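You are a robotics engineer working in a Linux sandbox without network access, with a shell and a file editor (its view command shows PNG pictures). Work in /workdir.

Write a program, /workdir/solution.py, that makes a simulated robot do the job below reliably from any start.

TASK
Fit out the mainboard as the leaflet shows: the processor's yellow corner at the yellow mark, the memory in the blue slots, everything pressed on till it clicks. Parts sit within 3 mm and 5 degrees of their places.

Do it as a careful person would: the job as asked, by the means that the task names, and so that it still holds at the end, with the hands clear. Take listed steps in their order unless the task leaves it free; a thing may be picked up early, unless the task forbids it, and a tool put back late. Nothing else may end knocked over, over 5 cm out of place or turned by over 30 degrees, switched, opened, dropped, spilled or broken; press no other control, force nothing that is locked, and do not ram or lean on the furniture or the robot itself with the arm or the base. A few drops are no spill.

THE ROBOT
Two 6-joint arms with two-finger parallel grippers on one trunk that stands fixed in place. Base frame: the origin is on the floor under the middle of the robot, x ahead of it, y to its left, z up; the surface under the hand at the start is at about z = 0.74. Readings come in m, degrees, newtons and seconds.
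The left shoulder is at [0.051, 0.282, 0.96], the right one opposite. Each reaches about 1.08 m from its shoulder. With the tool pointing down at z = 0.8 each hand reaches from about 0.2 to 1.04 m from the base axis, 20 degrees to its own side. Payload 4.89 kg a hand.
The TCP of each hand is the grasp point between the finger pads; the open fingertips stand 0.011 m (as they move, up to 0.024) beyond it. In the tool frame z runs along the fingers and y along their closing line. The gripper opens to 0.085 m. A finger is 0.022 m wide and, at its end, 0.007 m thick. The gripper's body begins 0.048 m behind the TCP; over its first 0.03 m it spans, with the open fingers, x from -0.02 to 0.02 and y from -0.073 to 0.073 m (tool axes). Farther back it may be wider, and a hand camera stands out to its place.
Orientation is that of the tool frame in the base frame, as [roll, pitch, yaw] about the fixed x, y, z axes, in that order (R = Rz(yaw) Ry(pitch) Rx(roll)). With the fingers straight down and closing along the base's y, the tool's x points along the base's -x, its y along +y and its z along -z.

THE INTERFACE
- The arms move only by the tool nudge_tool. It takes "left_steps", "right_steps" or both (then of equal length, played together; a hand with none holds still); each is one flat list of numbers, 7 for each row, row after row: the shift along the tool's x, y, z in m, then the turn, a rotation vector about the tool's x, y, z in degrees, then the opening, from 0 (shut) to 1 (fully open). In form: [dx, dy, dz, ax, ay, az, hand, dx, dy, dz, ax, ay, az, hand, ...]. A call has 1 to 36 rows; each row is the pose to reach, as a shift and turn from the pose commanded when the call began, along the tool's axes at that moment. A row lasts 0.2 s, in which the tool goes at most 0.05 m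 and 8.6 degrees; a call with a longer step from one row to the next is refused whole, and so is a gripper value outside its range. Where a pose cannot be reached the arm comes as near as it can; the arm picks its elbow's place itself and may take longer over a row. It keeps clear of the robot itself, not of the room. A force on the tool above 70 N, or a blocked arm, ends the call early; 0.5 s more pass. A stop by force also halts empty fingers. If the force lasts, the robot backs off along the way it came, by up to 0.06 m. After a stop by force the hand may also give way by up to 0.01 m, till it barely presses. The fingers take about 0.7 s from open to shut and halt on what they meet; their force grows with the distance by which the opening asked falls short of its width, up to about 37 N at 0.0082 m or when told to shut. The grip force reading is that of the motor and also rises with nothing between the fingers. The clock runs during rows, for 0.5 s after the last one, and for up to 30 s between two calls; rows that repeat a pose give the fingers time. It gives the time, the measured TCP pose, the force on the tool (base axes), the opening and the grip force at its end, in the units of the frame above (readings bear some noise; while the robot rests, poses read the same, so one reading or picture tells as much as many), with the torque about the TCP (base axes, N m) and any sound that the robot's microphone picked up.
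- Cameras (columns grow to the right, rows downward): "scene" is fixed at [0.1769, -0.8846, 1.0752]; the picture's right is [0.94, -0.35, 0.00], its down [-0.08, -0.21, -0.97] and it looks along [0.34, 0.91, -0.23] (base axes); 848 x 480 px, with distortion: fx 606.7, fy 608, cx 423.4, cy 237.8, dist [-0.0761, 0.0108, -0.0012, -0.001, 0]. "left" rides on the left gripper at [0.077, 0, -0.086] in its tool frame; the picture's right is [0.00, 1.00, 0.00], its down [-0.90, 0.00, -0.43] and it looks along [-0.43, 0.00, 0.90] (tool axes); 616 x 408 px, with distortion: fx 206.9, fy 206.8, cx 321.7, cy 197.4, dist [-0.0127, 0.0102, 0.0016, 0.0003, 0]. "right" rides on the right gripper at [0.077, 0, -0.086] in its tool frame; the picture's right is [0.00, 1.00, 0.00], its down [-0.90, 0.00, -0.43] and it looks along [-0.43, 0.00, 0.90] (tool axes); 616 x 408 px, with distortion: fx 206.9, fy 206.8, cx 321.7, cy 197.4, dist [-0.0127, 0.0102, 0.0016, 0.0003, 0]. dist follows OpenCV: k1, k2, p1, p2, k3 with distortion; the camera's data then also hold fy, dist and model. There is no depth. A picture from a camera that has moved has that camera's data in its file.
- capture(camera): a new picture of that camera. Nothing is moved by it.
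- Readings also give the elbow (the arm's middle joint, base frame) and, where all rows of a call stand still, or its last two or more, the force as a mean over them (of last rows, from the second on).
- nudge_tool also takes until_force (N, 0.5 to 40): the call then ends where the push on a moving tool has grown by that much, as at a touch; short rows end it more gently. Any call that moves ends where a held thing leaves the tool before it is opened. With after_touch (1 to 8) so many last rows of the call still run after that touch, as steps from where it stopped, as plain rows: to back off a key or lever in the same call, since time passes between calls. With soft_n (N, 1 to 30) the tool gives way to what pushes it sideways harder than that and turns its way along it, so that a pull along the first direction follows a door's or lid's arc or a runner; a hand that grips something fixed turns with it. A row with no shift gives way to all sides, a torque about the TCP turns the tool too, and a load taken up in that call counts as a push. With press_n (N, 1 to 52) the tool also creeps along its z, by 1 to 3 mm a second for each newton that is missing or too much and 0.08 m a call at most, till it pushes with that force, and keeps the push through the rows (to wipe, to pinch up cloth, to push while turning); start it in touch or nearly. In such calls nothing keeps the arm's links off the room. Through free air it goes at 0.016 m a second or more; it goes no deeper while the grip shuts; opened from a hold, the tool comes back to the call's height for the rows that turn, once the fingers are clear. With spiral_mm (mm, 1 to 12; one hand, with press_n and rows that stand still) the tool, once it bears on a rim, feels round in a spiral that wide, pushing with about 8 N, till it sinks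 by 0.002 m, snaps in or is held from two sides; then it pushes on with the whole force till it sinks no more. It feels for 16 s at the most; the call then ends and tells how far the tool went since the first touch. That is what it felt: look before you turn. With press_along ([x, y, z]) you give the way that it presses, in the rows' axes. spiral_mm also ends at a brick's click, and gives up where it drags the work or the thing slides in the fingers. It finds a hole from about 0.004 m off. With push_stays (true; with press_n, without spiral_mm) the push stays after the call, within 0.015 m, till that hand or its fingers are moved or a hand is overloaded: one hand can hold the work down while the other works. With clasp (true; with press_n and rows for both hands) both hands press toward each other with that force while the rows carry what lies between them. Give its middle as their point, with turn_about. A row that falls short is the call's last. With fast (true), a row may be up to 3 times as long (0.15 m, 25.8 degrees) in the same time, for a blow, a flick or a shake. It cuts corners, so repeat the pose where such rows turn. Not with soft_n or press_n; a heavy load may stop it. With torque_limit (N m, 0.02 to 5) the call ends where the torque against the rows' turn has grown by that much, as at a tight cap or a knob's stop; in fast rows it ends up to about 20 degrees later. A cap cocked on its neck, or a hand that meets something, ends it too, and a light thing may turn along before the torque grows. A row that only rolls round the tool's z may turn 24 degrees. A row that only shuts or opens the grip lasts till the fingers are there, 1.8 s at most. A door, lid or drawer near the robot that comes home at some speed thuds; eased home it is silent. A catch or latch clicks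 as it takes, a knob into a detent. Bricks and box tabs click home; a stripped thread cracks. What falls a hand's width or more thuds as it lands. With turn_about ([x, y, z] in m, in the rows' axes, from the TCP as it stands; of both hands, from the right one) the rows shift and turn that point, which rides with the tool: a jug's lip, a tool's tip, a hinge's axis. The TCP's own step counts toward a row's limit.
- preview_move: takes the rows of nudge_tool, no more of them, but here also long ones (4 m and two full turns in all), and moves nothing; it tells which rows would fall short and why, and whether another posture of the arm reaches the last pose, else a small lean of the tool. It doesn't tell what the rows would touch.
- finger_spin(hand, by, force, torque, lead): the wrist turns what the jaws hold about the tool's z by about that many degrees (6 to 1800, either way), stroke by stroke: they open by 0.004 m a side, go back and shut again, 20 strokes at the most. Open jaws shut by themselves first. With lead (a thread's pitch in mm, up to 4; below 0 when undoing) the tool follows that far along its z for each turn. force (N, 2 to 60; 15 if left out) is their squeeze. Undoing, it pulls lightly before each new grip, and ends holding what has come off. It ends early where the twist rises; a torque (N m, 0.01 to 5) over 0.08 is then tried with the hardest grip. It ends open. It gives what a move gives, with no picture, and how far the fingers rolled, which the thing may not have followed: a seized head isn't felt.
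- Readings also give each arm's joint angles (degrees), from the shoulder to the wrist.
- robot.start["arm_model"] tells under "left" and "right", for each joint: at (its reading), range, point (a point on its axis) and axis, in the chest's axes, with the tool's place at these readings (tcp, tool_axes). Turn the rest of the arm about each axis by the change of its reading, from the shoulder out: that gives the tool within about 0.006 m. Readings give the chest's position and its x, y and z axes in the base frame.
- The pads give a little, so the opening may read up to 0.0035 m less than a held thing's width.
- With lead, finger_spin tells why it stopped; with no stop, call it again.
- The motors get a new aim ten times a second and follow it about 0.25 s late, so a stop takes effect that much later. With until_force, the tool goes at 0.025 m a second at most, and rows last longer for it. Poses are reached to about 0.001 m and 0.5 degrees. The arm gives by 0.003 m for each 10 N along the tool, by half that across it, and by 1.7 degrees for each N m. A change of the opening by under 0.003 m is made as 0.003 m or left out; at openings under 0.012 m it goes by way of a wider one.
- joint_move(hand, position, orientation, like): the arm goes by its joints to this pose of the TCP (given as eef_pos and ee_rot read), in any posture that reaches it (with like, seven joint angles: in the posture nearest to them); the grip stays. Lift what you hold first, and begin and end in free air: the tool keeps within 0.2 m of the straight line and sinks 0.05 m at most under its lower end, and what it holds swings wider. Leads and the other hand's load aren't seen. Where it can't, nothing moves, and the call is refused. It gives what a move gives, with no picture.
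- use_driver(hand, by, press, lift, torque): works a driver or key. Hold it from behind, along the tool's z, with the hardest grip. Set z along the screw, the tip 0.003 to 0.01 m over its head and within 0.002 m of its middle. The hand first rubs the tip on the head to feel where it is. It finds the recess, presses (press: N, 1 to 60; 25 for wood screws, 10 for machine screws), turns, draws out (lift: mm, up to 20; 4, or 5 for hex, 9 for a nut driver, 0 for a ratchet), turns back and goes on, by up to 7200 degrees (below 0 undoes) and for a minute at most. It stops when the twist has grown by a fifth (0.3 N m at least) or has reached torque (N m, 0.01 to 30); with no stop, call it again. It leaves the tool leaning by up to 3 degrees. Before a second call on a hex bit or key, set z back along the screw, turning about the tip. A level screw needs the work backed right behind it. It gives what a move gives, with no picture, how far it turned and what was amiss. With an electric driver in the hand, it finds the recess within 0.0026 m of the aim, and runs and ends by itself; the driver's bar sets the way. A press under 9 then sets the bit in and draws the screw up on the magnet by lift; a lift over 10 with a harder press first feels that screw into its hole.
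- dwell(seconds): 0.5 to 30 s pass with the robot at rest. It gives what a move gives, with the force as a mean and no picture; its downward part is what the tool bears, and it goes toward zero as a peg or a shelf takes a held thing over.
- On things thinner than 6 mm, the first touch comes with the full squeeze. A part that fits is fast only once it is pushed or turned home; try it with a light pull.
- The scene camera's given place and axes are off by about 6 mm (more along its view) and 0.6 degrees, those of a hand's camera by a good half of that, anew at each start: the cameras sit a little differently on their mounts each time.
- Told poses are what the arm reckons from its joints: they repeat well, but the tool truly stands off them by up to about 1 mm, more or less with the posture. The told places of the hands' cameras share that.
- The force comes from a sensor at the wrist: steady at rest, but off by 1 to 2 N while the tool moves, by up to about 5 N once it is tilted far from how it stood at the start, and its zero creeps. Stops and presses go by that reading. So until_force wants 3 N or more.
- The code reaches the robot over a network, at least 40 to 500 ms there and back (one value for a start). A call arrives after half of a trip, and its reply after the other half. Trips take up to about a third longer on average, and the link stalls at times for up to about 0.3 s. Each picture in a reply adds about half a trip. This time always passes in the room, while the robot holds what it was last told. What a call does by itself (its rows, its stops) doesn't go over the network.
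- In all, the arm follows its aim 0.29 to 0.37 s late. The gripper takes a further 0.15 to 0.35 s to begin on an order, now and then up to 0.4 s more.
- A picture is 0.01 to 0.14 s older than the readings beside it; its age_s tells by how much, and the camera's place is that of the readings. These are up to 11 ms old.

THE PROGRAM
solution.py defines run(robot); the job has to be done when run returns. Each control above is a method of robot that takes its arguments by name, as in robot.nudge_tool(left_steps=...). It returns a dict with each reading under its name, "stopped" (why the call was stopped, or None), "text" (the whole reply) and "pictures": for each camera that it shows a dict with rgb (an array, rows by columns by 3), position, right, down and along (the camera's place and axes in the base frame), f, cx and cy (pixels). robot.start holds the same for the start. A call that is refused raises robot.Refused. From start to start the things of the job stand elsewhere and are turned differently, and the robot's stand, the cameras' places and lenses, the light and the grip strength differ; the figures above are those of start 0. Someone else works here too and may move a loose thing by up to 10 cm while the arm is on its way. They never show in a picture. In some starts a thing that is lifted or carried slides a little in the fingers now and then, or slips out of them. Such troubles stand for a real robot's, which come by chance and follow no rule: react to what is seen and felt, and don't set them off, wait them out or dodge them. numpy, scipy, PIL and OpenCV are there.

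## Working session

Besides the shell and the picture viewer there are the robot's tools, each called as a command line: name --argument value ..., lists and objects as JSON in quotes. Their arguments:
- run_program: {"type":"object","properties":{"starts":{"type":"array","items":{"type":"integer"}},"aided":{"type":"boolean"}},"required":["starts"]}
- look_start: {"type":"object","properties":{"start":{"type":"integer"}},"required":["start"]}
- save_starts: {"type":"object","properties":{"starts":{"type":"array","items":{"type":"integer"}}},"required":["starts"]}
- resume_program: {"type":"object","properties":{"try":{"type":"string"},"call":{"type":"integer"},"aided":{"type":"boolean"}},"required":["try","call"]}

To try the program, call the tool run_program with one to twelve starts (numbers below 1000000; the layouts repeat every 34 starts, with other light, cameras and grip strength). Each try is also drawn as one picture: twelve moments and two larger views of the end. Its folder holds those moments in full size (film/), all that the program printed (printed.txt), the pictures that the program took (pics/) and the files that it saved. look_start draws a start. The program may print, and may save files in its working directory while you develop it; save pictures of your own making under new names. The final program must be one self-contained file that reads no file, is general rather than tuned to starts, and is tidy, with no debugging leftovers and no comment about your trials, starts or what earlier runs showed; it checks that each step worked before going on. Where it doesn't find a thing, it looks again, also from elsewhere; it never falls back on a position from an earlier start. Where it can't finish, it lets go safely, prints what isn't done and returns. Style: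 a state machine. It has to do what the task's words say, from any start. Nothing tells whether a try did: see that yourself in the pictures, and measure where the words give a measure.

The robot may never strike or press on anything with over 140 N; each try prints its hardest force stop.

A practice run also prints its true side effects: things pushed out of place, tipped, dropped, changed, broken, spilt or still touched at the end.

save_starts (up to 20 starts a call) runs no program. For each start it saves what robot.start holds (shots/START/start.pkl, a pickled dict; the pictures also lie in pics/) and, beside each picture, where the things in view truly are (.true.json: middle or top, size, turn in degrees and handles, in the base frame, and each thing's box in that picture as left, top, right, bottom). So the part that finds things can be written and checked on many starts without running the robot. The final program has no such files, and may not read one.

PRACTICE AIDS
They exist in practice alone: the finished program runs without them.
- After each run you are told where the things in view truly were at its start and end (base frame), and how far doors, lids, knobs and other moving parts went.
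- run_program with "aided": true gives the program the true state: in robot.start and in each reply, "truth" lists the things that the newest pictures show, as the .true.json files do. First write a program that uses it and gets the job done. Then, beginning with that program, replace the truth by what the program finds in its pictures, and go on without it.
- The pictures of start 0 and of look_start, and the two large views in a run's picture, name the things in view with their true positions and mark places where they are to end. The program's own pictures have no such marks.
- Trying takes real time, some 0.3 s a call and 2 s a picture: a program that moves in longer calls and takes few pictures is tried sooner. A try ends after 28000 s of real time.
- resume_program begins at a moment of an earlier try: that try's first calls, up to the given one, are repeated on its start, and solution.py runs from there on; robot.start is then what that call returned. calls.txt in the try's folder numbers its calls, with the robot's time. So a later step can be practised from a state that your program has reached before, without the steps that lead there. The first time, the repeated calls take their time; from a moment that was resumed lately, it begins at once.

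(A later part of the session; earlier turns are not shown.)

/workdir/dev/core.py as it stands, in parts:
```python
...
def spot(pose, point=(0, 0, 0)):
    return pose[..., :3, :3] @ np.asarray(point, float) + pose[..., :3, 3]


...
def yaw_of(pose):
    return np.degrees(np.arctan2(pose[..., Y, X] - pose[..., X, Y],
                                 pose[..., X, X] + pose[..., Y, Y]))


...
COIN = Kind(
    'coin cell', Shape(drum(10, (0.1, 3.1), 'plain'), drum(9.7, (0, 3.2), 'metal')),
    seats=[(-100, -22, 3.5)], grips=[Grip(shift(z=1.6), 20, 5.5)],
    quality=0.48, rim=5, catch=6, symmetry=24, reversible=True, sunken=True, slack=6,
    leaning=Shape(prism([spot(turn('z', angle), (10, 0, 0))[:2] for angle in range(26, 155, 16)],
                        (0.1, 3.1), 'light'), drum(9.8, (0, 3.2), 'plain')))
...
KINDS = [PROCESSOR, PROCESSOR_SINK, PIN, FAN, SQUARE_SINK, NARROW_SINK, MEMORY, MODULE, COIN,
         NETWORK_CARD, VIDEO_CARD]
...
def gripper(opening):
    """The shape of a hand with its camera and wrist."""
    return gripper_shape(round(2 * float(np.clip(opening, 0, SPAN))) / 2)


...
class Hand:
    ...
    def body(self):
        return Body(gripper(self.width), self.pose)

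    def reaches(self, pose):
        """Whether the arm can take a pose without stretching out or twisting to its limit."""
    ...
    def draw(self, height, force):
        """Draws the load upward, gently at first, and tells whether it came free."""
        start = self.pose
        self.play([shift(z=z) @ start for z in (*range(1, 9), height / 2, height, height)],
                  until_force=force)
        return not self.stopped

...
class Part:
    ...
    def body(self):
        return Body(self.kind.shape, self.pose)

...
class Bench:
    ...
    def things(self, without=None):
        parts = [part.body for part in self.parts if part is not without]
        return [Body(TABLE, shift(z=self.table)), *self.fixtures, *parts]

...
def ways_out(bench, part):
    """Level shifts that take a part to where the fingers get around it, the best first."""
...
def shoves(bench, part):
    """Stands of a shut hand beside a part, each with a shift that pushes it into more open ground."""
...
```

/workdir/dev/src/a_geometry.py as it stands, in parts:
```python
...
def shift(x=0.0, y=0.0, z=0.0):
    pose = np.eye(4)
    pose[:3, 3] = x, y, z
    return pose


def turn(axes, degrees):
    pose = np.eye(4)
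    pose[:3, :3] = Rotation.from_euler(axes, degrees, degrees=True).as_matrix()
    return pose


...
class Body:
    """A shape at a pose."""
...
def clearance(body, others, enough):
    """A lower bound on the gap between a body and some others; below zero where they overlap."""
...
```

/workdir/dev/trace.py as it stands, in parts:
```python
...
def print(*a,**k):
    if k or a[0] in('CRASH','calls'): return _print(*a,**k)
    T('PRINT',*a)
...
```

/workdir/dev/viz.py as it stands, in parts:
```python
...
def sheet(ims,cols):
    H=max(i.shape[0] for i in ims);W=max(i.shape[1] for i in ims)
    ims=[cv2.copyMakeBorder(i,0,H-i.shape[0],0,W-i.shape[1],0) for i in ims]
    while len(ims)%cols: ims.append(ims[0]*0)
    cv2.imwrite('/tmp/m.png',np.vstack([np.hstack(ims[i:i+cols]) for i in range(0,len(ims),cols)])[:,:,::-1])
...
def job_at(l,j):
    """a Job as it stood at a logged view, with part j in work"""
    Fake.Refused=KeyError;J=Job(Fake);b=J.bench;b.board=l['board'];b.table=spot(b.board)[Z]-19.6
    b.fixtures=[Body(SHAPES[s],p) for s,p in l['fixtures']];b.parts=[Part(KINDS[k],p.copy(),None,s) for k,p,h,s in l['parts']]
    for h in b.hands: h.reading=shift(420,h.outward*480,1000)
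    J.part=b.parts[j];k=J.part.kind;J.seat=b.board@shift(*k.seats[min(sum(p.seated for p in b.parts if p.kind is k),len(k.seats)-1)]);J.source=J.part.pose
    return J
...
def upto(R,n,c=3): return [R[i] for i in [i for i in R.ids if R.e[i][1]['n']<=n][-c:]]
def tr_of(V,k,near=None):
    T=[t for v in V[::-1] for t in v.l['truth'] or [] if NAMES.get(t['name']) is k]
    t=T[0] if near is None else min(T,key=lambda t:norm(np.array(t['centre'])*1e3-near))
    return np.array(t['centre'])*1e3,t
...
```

View /tmp/m.png

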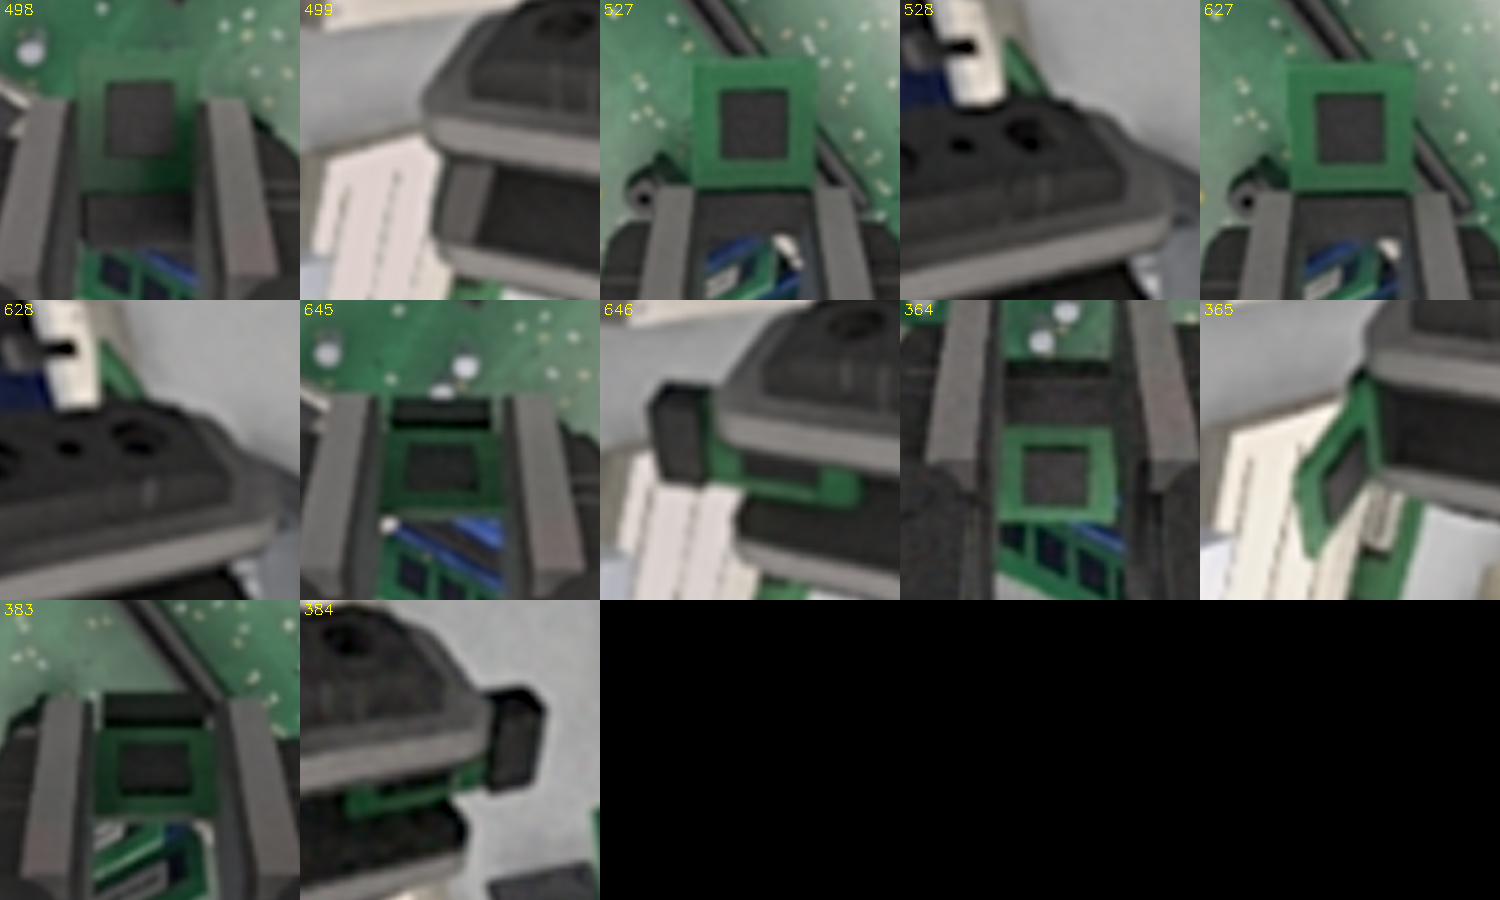

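```bash
cd /workdir/dev; ./rg 019_start45 164 292 "search|weighed|== " | cut -c1-170; echo; ./rg 019_start51 575 657 "search|weighed|== " | cut -c1-170
```

```text
164 end [42.0 -91.0 2.5 y0.0 t0.0] T [ 0. -0. -1.1] yaw 0.0 tilt 1.0
170 fit_at [59.5 237.3 -15.9 y-0.0 t0.0] q0.32 moved 0.8 0.1
170 end [59.5 237.3 -15.9 y-0.0 t0.0] T [-0.1 -0.3 -0.7] yaw 0.0 tilt 0.0
170 plan_route l(w3.4 o25 y-0 t0 c0.0+0.0)=>l(w3.4 o6 y-0 t0 c0.0+0.0)
172 refine [59.5 237.3 -15.9 y-0.0 t0.0] q0.42 moved 0.0 0.0
175 feel l 45 5N -> False [59.6 236.4 31.7 y-0.3 t0.2] w25.6 c 1
176 grip l 0.0 -> 3.6
177 draw True [59.6 237.1 61.6 y-0.3 t0.2] w3.6
177 plan_route l(w3.6 o7 y-0 t0 c0.0+0.0)=>l(w3.6 o7 y-0 t0 c0.0+0.0)
177 end [59.5 238.0 14.0 y-0.1 t0.0] T [-0.1 -1. -1.6] yaw 0.0 tilt 1.0
179 SABOTAGE [44.1 95.3 101.6 y-0.2 t0.4]
180 !! Setback('it slipped out of the fingers') ['[44.0 94.8 101.6 y-0.2 t0.3]', '[-241.8 -440.2 240.2 y0.3 t0.3]']
180 end [43.8 95.7 54.0 y-0.0 t0.1] T [ 11.8 60.2 -88.6] yaw 0.0 tilt 90.0
181 grip l 5.0 -> 6.1
182 end [43.8 95.7 0.0 y-0.0 t0.1] T [ 11.8 60.2 -34.7] yaw 0.0 tilt 90.0
188 fit_at [60.0 100.2 -10.1 y0.0 t10.0] q0.05 moved 19.3 10.0
188 end [43.8 95.7 0.0 y-0.0 t0.1] T [ 11.8 60.2 -34.7] yaw 0.0 tilt 90.0
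226 fit_at [55.3 141.6 -18.0 y-0.1 t90.2] q0.53 moved 0.7 5.6
226 end [55.3 141.6 -18.0 y-0.1 t90.2] T [ 0.1 -1.3 -1. ] yaw 0.0 tilt 90.0
226 plan_route NONE
226 plan_fetch NONE
226 end [55.3 141.6 -18.0 y-0.1 t90.2] T [ 0.1 -1.3 -1. ] yaw 0.0 tilt 90.0
227 grip l 0.0 -> 0.0
230 feel l 32 5N -> True [-26.6 162.4 3.0 y-0.3 t0.2] w0.0 c 1
232 feel l 74 9N -> True [-13.9 162.3 3.2 y-0.3 t0.2] w0.0 c 1
233 !! Setback('the fingers could not get around it') ['[-17.4 162.2 4.3 y-0.3 t0.2]', '[-242.3 -440.0 240.4 y-0.2 t0.2]']
233 end [68.0 141.5 -18.0 y-0.1 t90.2] T [-0.6 -1.2 -1. ] yaw 0.0 tilt 90.0
234 grip l 5.0 -> 6.1
235 end [68.0 141.5 -18.0 y-0.1 t90.2] T [-0.6 -1.2 -1. ] yaw 0.0 tilt 90.0
242 fit_at [67.7 141.5 -18.1 y-0.4 t90.2] q0.53 moved 0.3 0.3
242 end [67.7 141.5 -18.1 y-0.4 t90.2] T [-0.3 -1.1 -0.9] yaw 0.0 tilt 90.0
242 plan_route NONE
242 plan_fetch NONE
242 end [67.7 141.5 -18.1 y-0.4 t90.2] T [-0.3 -1.1 -0.9] yaw 0.0 tilt 90.0
243 grip l 0.0 -> 0.0
246 feel l 32 5N -> False [150.3 156.6 3.0 y-0.7 t0.2] w0.0 c 1
248 feel l 59 9N -> False [91.3 156.8 3.1 y-0.7 t0.2] w0.0 c 1
249 !! Setback('the fingers could not get around it') ['[93.8 156.4 3.5 y-0.7 t0.2]', '[-242.4 -440.0 240.5 y-0.2 t0.2]']
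249 end [8.7 141.7 -18.1 y-0.4 t90.2] T [ 4.7 -0.4 -0.9] yaw -1.0 tilt 90.0
250 grip l 5.0 -> 6.1
251 end [8.7 141.7 -18.1 y-0.4 t90.2] T [ 4.7 -0.4 -0.9] yaw -1.0 tilt 90.0
258 fit_at [13.5 142.4 -18.1 y-0.7 t90.2] q0.54 moved 5.0 0.3
258 end [13.5 142.4 -18.1 y-0.7 t90.2] T [-0.2 -1.1 -0.9] yaw -1.0 tilt 90.0
258 plan_route NONE
258 plan_fetch NONE
258 end [13.5 142.4 -18.1 y-0.7 t90.2] T [-0.2 -1.1 -0.9] yaw -1.0 tilt 90.0
259 grip l 0.0 -> 0.0
262 feel l 32 5N -> False [96.0 156.8 2.7 y-0.8 t0.2] w0.0 c 1
264 feel l 74 9N -> True [83.5 157.3 3.8 y-0.6 t0.4] w0.0 c 1
265 !! Setback('the fingers could not get around it') ['[85.6 156.8 4.7 y-0.7 t0.2]', '[-242.3 -440.0 240.5 y-0.2 t0.2]']
265 end [1.0 142.8 -18.1 y-0.7 t90.2] T [ 4.3 -1.6 -0.9] yaw -1.0 tilt 90.0
266 grip l 5.0 -> 6.1
267 end [1.0 142.8 -18.1 y-0.7 t90.2] T [ 4.3 -1.6 -0.9] yaw -1.0 tilt 90.0
275 fit_at [5.8 142.5 -18.3 y-0.9 t90.1] q0.52 moved 4.9 0.1
275 end [5.8 142.5 -18.3 y-0.9 t90.1] T [-0.6 -1.3 -0.7] yaw -1.0 tilt 90.0
275 plan_route NONE
275 plan_fetch NONE
275 end [5.8 142.5 -18.3 y-0.9 t90.1] T [-0.6 -1.3 -0.7] yaw -1.0 tilt 90.0
276 grip l 0.0 -> 0.0
279 feel l 32 5N -> True [88.7 156.5 3.0 y-1.2 t0.3] w0.0 c 1
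281 feel l 74 9N -> True [83.6 157.0 3.4 y-1.2 t0.4] w0.0 c 1
282 !! Setback('the fingers could not get around it') ['[86.1 156.3 4.7 y-1.2 t0.3]', '[-242.4 -440.0 240.5 y-0.2 t0.2]']
282 end [0.8 143.0 -18.3 y-0.9 t90.1] T [ 4.4 -1.8 -0.7] yaw -1.0 tilt 90.0
283 grip l 5.0 -> 6.1
284 end [0.8 143.0 -18.3 y-0.9 t90.1] T [ 4.4 -1.8 -0.7] yaw -1.0 tilt 90.0
292 fit_at [5.9 142.4 -18.4 y-1.0 t90.1] q0.55 moved 5.1 0.1
292 end [5.9 142.4 -18.4 y-1.0 t90.1] T [-0.7 -1.2 -0.6] yaw -1.0 tilt 90.0
292 plan_route NONE
292 plan_fetch NONE
292 end [5.9 142.4 -18.4 y-1.0 t90.1] T [-0.7 -1.2 -0.6] yaw -1.0 tilt 90.0
292 !! Setback('the fingers could not get around it') ['[-4.2 158.3 67.0 y0.1 t0.3]', '[-242.3 -439.9 240.4 y-0.2 t0.2]']
292 end [5.9 142.4 -18.4 y-1.0 t90.1] T [-0.7 -1.2 -0.6] yaw -1.0 tilt 90.0
292 SKIP

579 fit_at [39.6 100.3 -13.3 y0.3 t7.4] q0.05 moved 14.1 7.6
579 end [42.7 98.8 0.2 y0.1 t0.4] T [ -1.3 -27. 1.1] yaw 0.0 tilt 2.0
625 fit_at [50.5 179.8 -18.6 y0.2 t90.1] q0.56 moved 0.6 3.7
625 end [50.5 179.8 -18.6 y0.2 t90.1] T [-1. 0.6 -0.4] yaw -17.0 tilt 90.0
625 plan_route NONE
625 plan_fetch NONE
625 end [50.5 179.8 -18.6 y0.2 t90.1] T [-1. 0.6 -0.4] yaw -17.0 tilt 90.0
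625 !! Setback('the fingers could not get around it') ['[46.0 164.5 65.1 y-0.1 t0.2]', '[-192.3 -490.1 241.0 y0.3 t0.2]']
625 end [50.5 179.8 -18.6 y0.2 t90.1] T [-1. 0.6 -0.4] yaw -17.0 tilt 90.0
626 grip l 85.3 -> 85.3
627 end [50.5 179.8 -17.6 y0.2 t90.1] T [-1. 0.6 -1.4] yaw -17.0 tilt 90.0
633 fit_at [50.4 179.8 -18.6 y0.2 t90.1] q0.57 moved 0.9 0.0
633 end [50.4 179.8 -18.6 y0.2 t90.1] T [-0.9 0.6 -0.4] yaw -17.0 tilt 90.0
633 plan_route NONE
633 plan_fetch NONE
633 end [50.4 179.8 -18.6 y0.2 t90.1] T [-0.9 0.6 -0.4] yaw -17.0 tilt 90.0
633 !! Setback('the fingers could not get around it') ['[46.1 163.9 67.2 y0.3 t0.6]', '[-192.3 -490.1 241.0 y0.3 t0.2]']
633 end [50.4 179.8 -18.6 y0.2 t90.1] T [-0.9 0.6 -0.4] yaw -17.0 tilt 90.0
634 grip l 85.3 -> 85.3
635 end [50.4 179.8 -17.7 y0.2 t90.1] T [-0.9 0.6 -1.3] yaw -17.0 tilt 90.0
641 fit_at [50.4 179.8 -18.5 y0.2 t90.1] q0.58 moved 0.9 0.1
641 end [50.4 179.8 -18.5 y0.2 t90.1] T [-0.9 0.6 -0.4] yaw -17.0 tilt 90.0
641 plan_route NONE
641 plan_fetch NONE
641 end [50.4 179.8 -18.5 y0.2 t90.1] T [-0.9 0.6 -0.4] yaw -17.0 tilt 90.0
641 !! Setback('the fingers could not get around it') ['[45.3 165.2 67.3 y0.3 t0.4]', '[-192.3 -490.0 241.0 y0.3 t0.2]']
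641 end [50.4 179.8 -18.5 y0.2 t90.1] T [-0.9 0.6 -0.4] yaw -17.0 tilt 90.0
642 grip l 85.3 -> 85.3
643 end [50.4 179.8 -17.6 y0.2 t90.1] T [-0.9 0.6 -1.4] yaw -17.0 tilt 90.0
649 fit_at [50.5 179.8 -18.5 y0.1 t90.1] q0.59 moved 0.9 0.0
649 end [50.5 179.8 -18.5 y0.1 t90.1] T [-1. 0.6 -0.5] yaw -17.0 tilt 90.0
649 plan_route NONE
649 plan_fetch NONE
649 end [50.5 179.8 -18.5 y0.1 t90.1] T [-1. 0.6 -0.5] yaw -17.0 tilt 90.0
649 !! Setback('the fingers could not get around it') ['[45.8 164.2 67.2 y-0.2 t0.2]', '[-192.3 -490.1 241.0 y0.3 t0.2]']
649 end [50.5 179.8 -18.5 y0.1 t90.1] T [-1. 0.6 -0.5] yaw -17.0 tilt 90.0
650 grip l 85.3 -> 85.3
651 end [50.5 179.8 -17.7 y0.1 t90.1] T [-1. 0.6 -1.3] yaw -17.0 tilt 90.0
657 fit_at [50.3 179.8 -18.5 y0.2 t90.1] q0.58 moved 0.9 0.0
657 end [50.3 179.8 -18.5 y0.2 t90.1] T [-0.9 0.6 -0.5] yaw -17.0 tilt 90.0
657 plan_route NONE
657 plan_fetch NONE
657 end [50.3 179.8 -18.5 y0.2 t90.1] T [-0.9 0.6 -0.5] yaw -17.0 tilt 90.0
657 !! Setback('the fingers could not get around it') ['[45.8 164.9 66.8 y-0.3 t0.2]', '[-192.3 -490.1 241.0 y0.3 t0.2]']
657 end [50.3 179.8 -18.5 y0.2 t90.1] T [-0.9 0.6 -0.5] yaw -17.0 tilt 90.0
657 SKIP
```

```bash
cd /workdir/dev; grep -E "^ ?(230|232|246|248|262|264|279|281) " ../runs/019_start45/trace.txt | cut -c1-200; ./py <<'EOF'
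R=Run('019_start45');V=upto(R,242,3);l=V[0].l;b=l['board']
for s,p in l['fixtures']: print(s,spot(inv(b)@p),yaw_of(inv(b)@p))
ims=[draw(v,[],spot(b,(100,160,-19)),110,500) for v in V]
R=Run('019_start51');V=upto(R,657,3);l=V[0].l;b=l['board']
for s,p in l['fixtures']: print(s,spot(inv(b)@p),yaw_of(inv(b)@p))
for k,p,h,s in l['parts']: print(KINDS[k].name,spot(inv(b)@p),s)
ims+=[draw(v,[],spot(b,(60,160,-19)),110,500) for v in V]
sheet(ims,3)
EOF
```

```text
 230    498    feel l 32 5N -> True [-26.6 162.4 3.0 y-0.3 t0.2] F[-0.4 -0.9  0.1] w0.0 clicks 1
 232    502    feel l 74 9N -> True [-13.9 162.3 3.2 y-0.3 t0.2] F[-0.4 -0.4  0. ] w0.0 clicks 1
 246    540    feel l 32 5N -> False [150.3 156.6 3.0 y-0.7 t0.2] F[-0.1 -0.5  2.9] w0.0 clicks 1
 248    545    feel l 59 9N -> False [91.3 156.8 3.1 y-0.7 t0.2] F[-0.2 -0.7 -0.6] w0.0 clicks 1
 262    586    feel l 32 5N -> False [96.0 156.8 2.7 y-0.8 t0.2] F[-0.1 -0.4  0.8] w0.0 clicks 1
 264    590    feel l 74 9N -> True [83.5 157.3 3.8 y-0.6 t0.4] F[ 2.5 -1.  -0.1] w0.0 clicks 1
 279    632    feel l 32 5N -> True [88.7 156.5 3.0 y-1.2 t0.3] F[-0.3 -0.3  0.5] w0.0 clicks 1
 281    635    feel l 74 9N -> True [83.6 157.0 3.4 y-1.2 t0.4] F[ 2.3 -0.6 -0.4] w0.0 clicks 1
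0 [0. 0. 0.] 1.0967905692568695e-23
1 [213.18 -39.6  -19.6 ] -1.675373055314112
5 [-115.4  254.8  -19.6] -0.1533359012659814
4 [ 60.01 256.66 -19.6 ] -0.09165292417054172
3 [  19.89 -335.    -19.6 ] 179.99660777166363
2 [-150.1  -234.13  -19.6 ] 0.08055641186574002
0 [0. 0. 0.] 4.3400983136927345e-18
1 [212.18  -4.09 -19.6 ] 7.279504451905936
5 [-115.37  255.17  -19.6 ] -0.07621220154698767
4 [ 60.1  256.94 -19.6 ] 0.044819753665055445
3 [  20.26 -335.29  -19.6 ] -179.99126526569094
2 [-149.85 -235.21  -19.6 ] 0.021373533792277976
security module [-145.46  186.21  -16.6 ] False
network card [-140.36  259.2   -15.6 ] False
video card [-82.38 247.12 -15.6 ] False
memory stick [ 42.  -91.    2.5] True
memory stick [42.  72.   2.5] True
memory stick [ 50.51 179.79 -17.65] False
memory stick [ 60.06 308.94 -15.6 ] False
push pin [ -39.74 -335.3   -15.6 ] False
push pin [   0.26 -335.3   -15.6 ] False
push pin [  40.26 -335.29  -15.6 ] False
push pin [  80.26 -335.28  -15.6 ] False
processor [-149.86 -211.21   -5.6 ] False
coin cell [ -31.28 -248.25   -0.13] True
processor heat sink [ -15.76 -202.6   -19.6 ] False
cooler fan [ 132.71 -175.52  -19.6 ] False
square heat sink [-129.29 -330.    -19.6 ] False
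narrow heat sink [-136.    385.99  -19.6 ] False
narrow heat sink [-180.85 -106.68  -19.6 ] False
```

View /tmp/m.png

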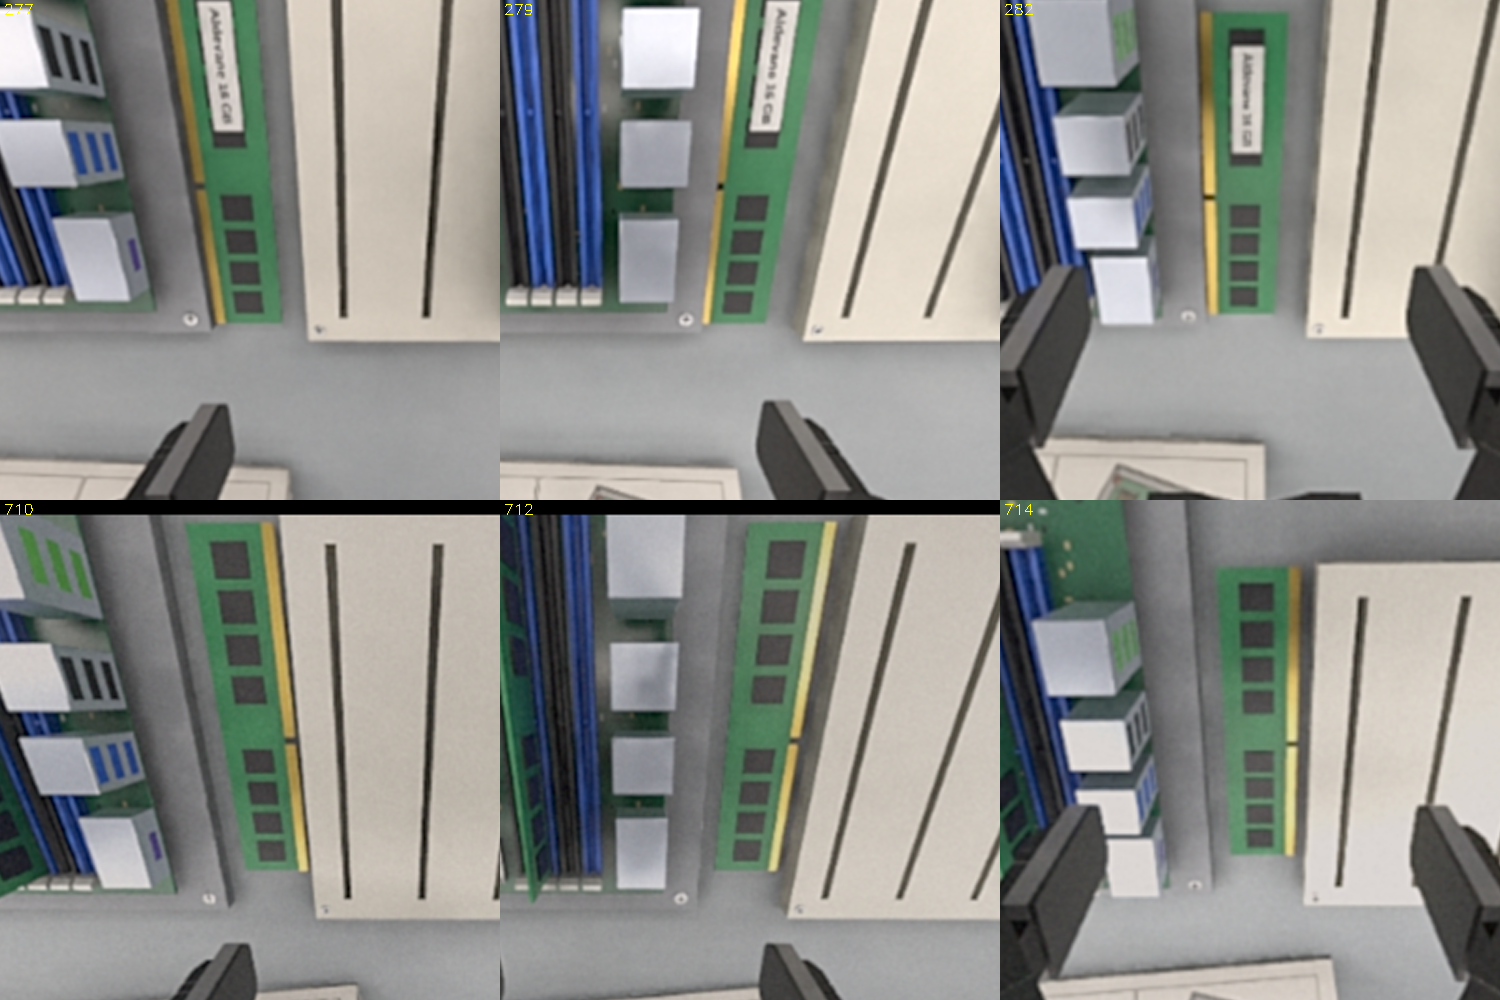

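```bash
cd /workdir/dev; ./py <<'EOF'
R=Run('019_start51');V=upto(R,657,3);l=V[0].l;J=job_at(l,5);b=J.bench
print(spot(b.board),Bd(J,J.part.pose),J.part.body.bounds)
J.part.pose=shift(z=-.9)@J.part.pose
t=time.time();W=ways_out(b,J.part);print(W,time.time()-t)
h=b.hands[0]
for x in (-32,0,40):
  for yaw in (0,90,-90):
    p=b.board@shift(x,164,5)@turn('z',yaw);print(x,yaw,h.reaches(p),h.reaches(shift(z=95)@p),clearance(Body(gripper(0),p),b.things(J.part),4))
print(list(shoves(b,J.part)))
EOF
sed -n 1,357p src/a_geometry.py | grep -n "^def \|^class \|    def "
```

```text
[613.39  10.25 761.07] [50.5 164.2 -17.7 y0.1 t90.1] (array([597.31, 158.64, 741.47]), array([730.76, 190.14, 745.22]))
[[ 55.     0.1 ]
 [ 47.68 -27.41]
 [ 60.56  35.11]
 [-60.69  34.89]
 [-35.11  60.56]
 [-40.    -0.07]
 [-17.3  -10.03]
 [ -9.97 -17.34]
 [ 10.03 -17.3 ]
 [  0.04 -20.  ]
 [  9.97  17.34]
 [ -0.13  70.  ]] 3.30281925201416
-32 0 True True 1.063647914983278
-32 90 True True 1.063647914983278
-32 -90 True True 1.063647914983278
0 0 True True 1.063647914983278
0 90 True True 1.063647914983278
0 -90 True True 1.063647914983278
40 0 True True 1.063647914983278
40 90 True True 1.063647914983278
40 -90 True True 1.063647914983278
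[]
27:def shift(x=0.0, y=0.0, z=0.0):
33:def turn(axes, degrees):
39:def carry(pose, points):
44:def spot(pose, point=(0, 0, 0)):
48:def stepped(pose, step, pivot=(0, 0, 0)):
58:def step_between(start, end, pivot=(0, 0, 0)):
63:def apart(start, end, pivot=(0, 0, 0)):
69:def unit(vectors):
73:def tilt_of(pose):
77:def yaw_of(pose):
82:def levelled(pose):
110:def tone_table():
117:    def within(x, limits, softness):
128:def likeness(colours, tones):
139:def prism(section, extent, tone='other', axis=Z):
145:def box(x, y, z, tone='other'):
151:def about(middle, half):
155:def drum(radius, z, tone='other', x=0.0, y=0.0, sides=20):
160:class Shape:
163:    def __init__(self, *prisms):
176:    def _planes(corners):
185:    def cast(self, eye, targets):
195:    def heights_over(self, other, pose):
202:    def wrapping(self):
207:    def facets(self):
213:    def edges(self):
227:    def outline(self, eye, gap):
241:    def surface(self, eye, count=24):
254:    def aspects(self):
260:        def thinned(values):
270:class Body:
277:    def bounds(self):
282:    def back(self):
285:    def dent_by(self, other):
291:def ground(points, bodies):
302:def fall_height(shape, pose, bodies):
309:def bedded(shape, pose, bodies):
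321:def clearance(body, others, enough):
332:def overlap(body, others):
338:def sight(eye, points, blockers):
354:def hidden(eye, points, blockers):
```

```bash
cd /workdir/dev; sed -n 84,137p src/a_geometry.py; sed -n 268,357p src/a_geometry.py; ./rg 019_start51 61 135 "== " | cut -c1-170; ./py <<'EOF'
R=Run('019_start51')
ids=[i for i in R.ids if R.e[i][1]['tag']=='pick'][:1];n=R.e[ids[0]][1]['n'];V=upto(R,n,4);c,t=tr_of(V,COIN);print(n,c,t)
l=V[-1].l;j=idx(l,COIN);P=l['parts'][j][1]
sheet([draw(v,[],c,22,375) for v in V]+[draw(v,[Body(COIN.shape,P)],c,22,375) for v in V],4)
EOF
```

```text
# ---------------------------------------------------------------------------------- colours

TABLE_GREY = 150.0
ANY = (0, 360)
# Ranges of hue, saturation and brightness (the table has 1) in a white-balanced picture.
TONES = {
    'green': ((105, 170), (0.24, 1), (0.12, 1.3)),
    'blue': ((200, 238), (0.36, 1), (0.15, 1.7)),
    'red': ((-20, 15), (0.33, 1), (0.20, 1.7)),
    'gold': ((30, 60), (0.45, 1), (0.15, 1.7)),
    'purple': ((245, 290), (0.30, 1), (0.35, 1.7)),
    'black': (ANY, (0, 0.28), (0, 0.54)),
    'dark': (ANY, (0, 0.55), (0, 0.65)),
    'grey': (ANY, (0, 0.22), (0.22, 0.85)),
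    'white': (ANY, (0, 0.20), (0.80, 2)),
    'light': (ANY, (0, 0.28), (0.62, 2)),
    'metal': (ANY, (0, 0.28), (0.30, 2)),
    'plain': (ANY, (0, 0.30), (0, 2)),
    'other': (ANY, (0, 1), (0, 2)),
}
TONE = {name: index for index, name in enumerate(TONES)}


@lru_cache(None)
def tone_table():
    """How well each of 64 x 64 x 64 colours fits each tone, from 0 to 1."""
    levels = (np.arange(64, dtype=np.float32) * 4 + 2) / np.float32(TABLE_GREY)
    colours = np.stack(np.meshgrid(levels, levels, levels, indexing='ij'), -1)
    hue, saturation, value = cv2.cvtColor(colours.reshape(1, -1, 3), cv2.COLOR_RGB2HSV)[0].T
    saturation = saturation * value / np.maximum(value, 0.3)

    def within(x, limits, softness):
        return np.clip(1 - np.maximum(limits[0] - x, x - limits[1]) / softness, 0, 1)

    rows = []
    for hues, saturations, values in TONES.values():
        middle = np.mean(hues)
        rows.append(within((hue - middle + 180) % 360 + middle - 180, hues, 15)
                    * within(saturation, saturations, 0.18) * within(value, values, 0.15))
    return np.array(rows, np.float32)


def likeness(colours, tones):
    cell = np.clip(colours, 0, 255).astype(np.int32) >> 2
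    return tone_table()[tones, cell[..., 0] << 12 | cell[..., 1] << 6 | cell[..., 2]]


# ----------------------------------------------------------------------------------- solids

Prism = namedtuple('Prism', 'corners tone')
Outline = namedtuple('Outline', 'points across inner outer')


@dataclass(eq=False)
class Body:
    """A shape at a pose."""

    shape: Shape
    pose: np.ndarray

    @cached_property
    def bounds(self):
        corners = carry(self.pose, self.shape.corners)
        return corners.min(0), corners.max(0)

    @cached_property
    def back(self):
        return inv(self.pose)

    def dent_by(self, other):
        """How deep another body's edges reach into this one."""
        shape, points = self.shape, carry(self.back @ other.pose, other.shape.edges[0])
        return -np.maximum.reduceat(points @ shape.normals.T - shape.offsets, shape.first_plane, 1).min()


def ground(points, bodies):
    """The heights at which plumb lines from some points first meet any of some bodies."""
    drops = np.full(len(points), np.inf)
    for body in bodies:
        over = np.all((points > body.bounds[0])[:, :2] & (points < body.bounds[1])[:, :2], 1)
        if over.any():
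            starts = carry(body.back, points[over])
            drops[over] = np.minimum(drops[over], body.shape.cast(starts, starts - body.back[:3, Z])[0])
    return points[:, Z] - drops


def fall_height(shape, pose, bodies):
    """How far a shape is above what lies under it."""
    points = carry(pose, np.vstack([shape.edges[0], shape.middle]))
    points[-1, Z] = points[:, Z].min()
    return np.min(points[:, Z] - ground(points + [0, 0, 4], bodies))


def bedded(shape, pose, bodies):
    """The nearest pose in which a shape stands upright or lies on a face, on ground if that is close."""
    normals, heights = shape.facets
    face = normals[np.argmin(np.where(normals @ pose[Z, :3] < -0.94, heights, np.inf))]
    if tilt_of(pose) < 20:
        face = 0, 0, -1
    for _ in range(3):
        pose = stepped(pose, [0, 0, 0, *np.cross(pose[:3, :3] @ face, (0, 0, -1))], shape.middle)
    drop = fall_height(shape, pose, bodies)
    return shift(z=-drop) @ pose if abs(drop) < 2.6 else pose


def clearance(body, others, enough):
    """A lower bound on the gap between a body and some others; below zero where they overlap."""
    low, high = body.bounds
    for other in others:
        if np.maximum(other.bounds[0] - high, low - other.bounds[1]).max() < enough:
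            gaps = np.maximum(other.shape.heights_over(body.shape, other.back @ body.pose),
                              body.shape.heights_over(other.shape, body.back @ other.pose).T)
            enough = min(enough, gaps.min())
    return enough


def overlap(body, others):
    """How deep a body and any of some others run into each other."""
    near = [other for other in others if clearance(body, [other], 0) < 0]
    return max([0, *(max(body.dent_by(other), other.dent_by(body)) for other in near)])


def sight(eye, points, blockers):
    """How far an eye sees toward each of some points, if a body is in the way."""
    reach = np.full(len(points), np.inf)
    if len(points):
        low, high = np.minimum(points.min(0), eye), np.maximum(points.max(0), eye)
        rays = unit(points - eye)
        for body in blockers:
            if np.maximum(body.bounds[0] - high, low - body.bounds[1]).max() < 0:
                middle = spot(body.pose, body.shape.middle) - eye
                near = middle @ middle - (rays @ middle) ** 2 < body.shape.radius ** 2
                if near.any():
                    distance, _ = body.shape.cast(spot(body.back, eye), carry(body.back, points[near]))
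                    reach[near] = np.minimum(reach[near], distance)
    return reach


def hidden(eye, points, blockers):
    return sight(eye, points, blockers) < norm(points - eye, axis=1) - 3


61 search [212.2 -4.1 -19.6 y7.3 t1.2] q0.55
61 search [-115.4 255.2 -20.3 y-0.1 t1.0] q0.47
61 search [60.1 256.9 -20.0 y0.0 t0.5] q0.43
61 search [20.3 -335.3 -21.0 y-180.0 t0.3] q0.67
61 search [-149.9 -235.2 -19.6 y0.0 t0.4] q0.42
61 search [-15.8 -202.6 -21.8 y-64.3 t0.4] q0.61
61 search [132.7 -175.5 -21.3 y177.6 t0.2] q0.55
61 search [-129.3 -330.0 -23.8 y19.4 t0.1] q0.42
61 search [-136.0 386.0 -21.3 y-33.1 t0.3] q0.63
61 search [-180.8 -106.7 -21.7 y22.6 t0.1] q0.61
61 end 
68 fit_at [-150.5 -269.4 7.6 y7.8 t14.8] q0.17 moved 13.3 16.7
68 end [-149.8 -271.2 -5.6 y0.0 t0.0] T [-26.4 7.9 -12.1] yaw -14.0 tilt 25.0
100 search [-177.1 -263.0 -12.3 y166.8 t145.4] q0.76
100 search [-175.2 -263.1 -14.6 y91.8 t34.6] q0.76
106 fit_at [-174.9 -263.3 -15.6 y91.5 t18.7] q0.62 moved 1.1 18.9
106 weighed 0.62
106 end [-174.9 -263.3 -15.6 y91.5 t18.7] T [-0.9 -0.3 -2. ] yaw -14.0 tilt 25.0
106 plan_route r(w20.0 o42 y-43 t6 c0.3+7.1)=>r(w20.0 o26 y15 t15 c0.5+7.1)
108 refine [-174.9 -263.5 -15.6 y-43.5 t18.7] q0.87 moved 0.2 0.0
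110 feel r 51 5N -> True [-174.4 -267.1 5.0 y-42.4 t6.3] w42.2 c 0
112 grip r 0.0 -> 3.1
112 !! Setback('the fingers closed to 3.1 mm instead of 20.0 mm') ['[-194.3 469.6 241.1 y0.4 t0.1]', '[-174.1 -267.1 8.2 y-42.6 t6.4]']
112 end [-174.9 -263.5 -15.6 y-43.5 t18.7] T [-1.8 -0.1 10. ] yaw 57.0 tilt 96.0
113 grip r 8.1 -> 8.2
114 end [-174.9 -263.3 -15.6 y-43.5 t18.7] T [-11.9 6.7 3. ] yaw 48.0 tilt 90.0
120 fit_at [-165.5 -263.4 -16.7 y-43.9 t0.0] q0.12 moved 9.9 18.7
120 end [-174.9 -263.3 -15.6 y-43.5 t18.7] T [-11.9 6.7 3. ] yaw 48.0 tilt 90.0
108 [ 437. -253.  745.] {'name': 'coin cell', 'centre': [0.437, -0.253, 0.745], 'size': [0.02, 0.02, 0.003], 'yaw': -104.0, 'tilt': 25, 'foot_top_z': [0.739, 0.752]}
```

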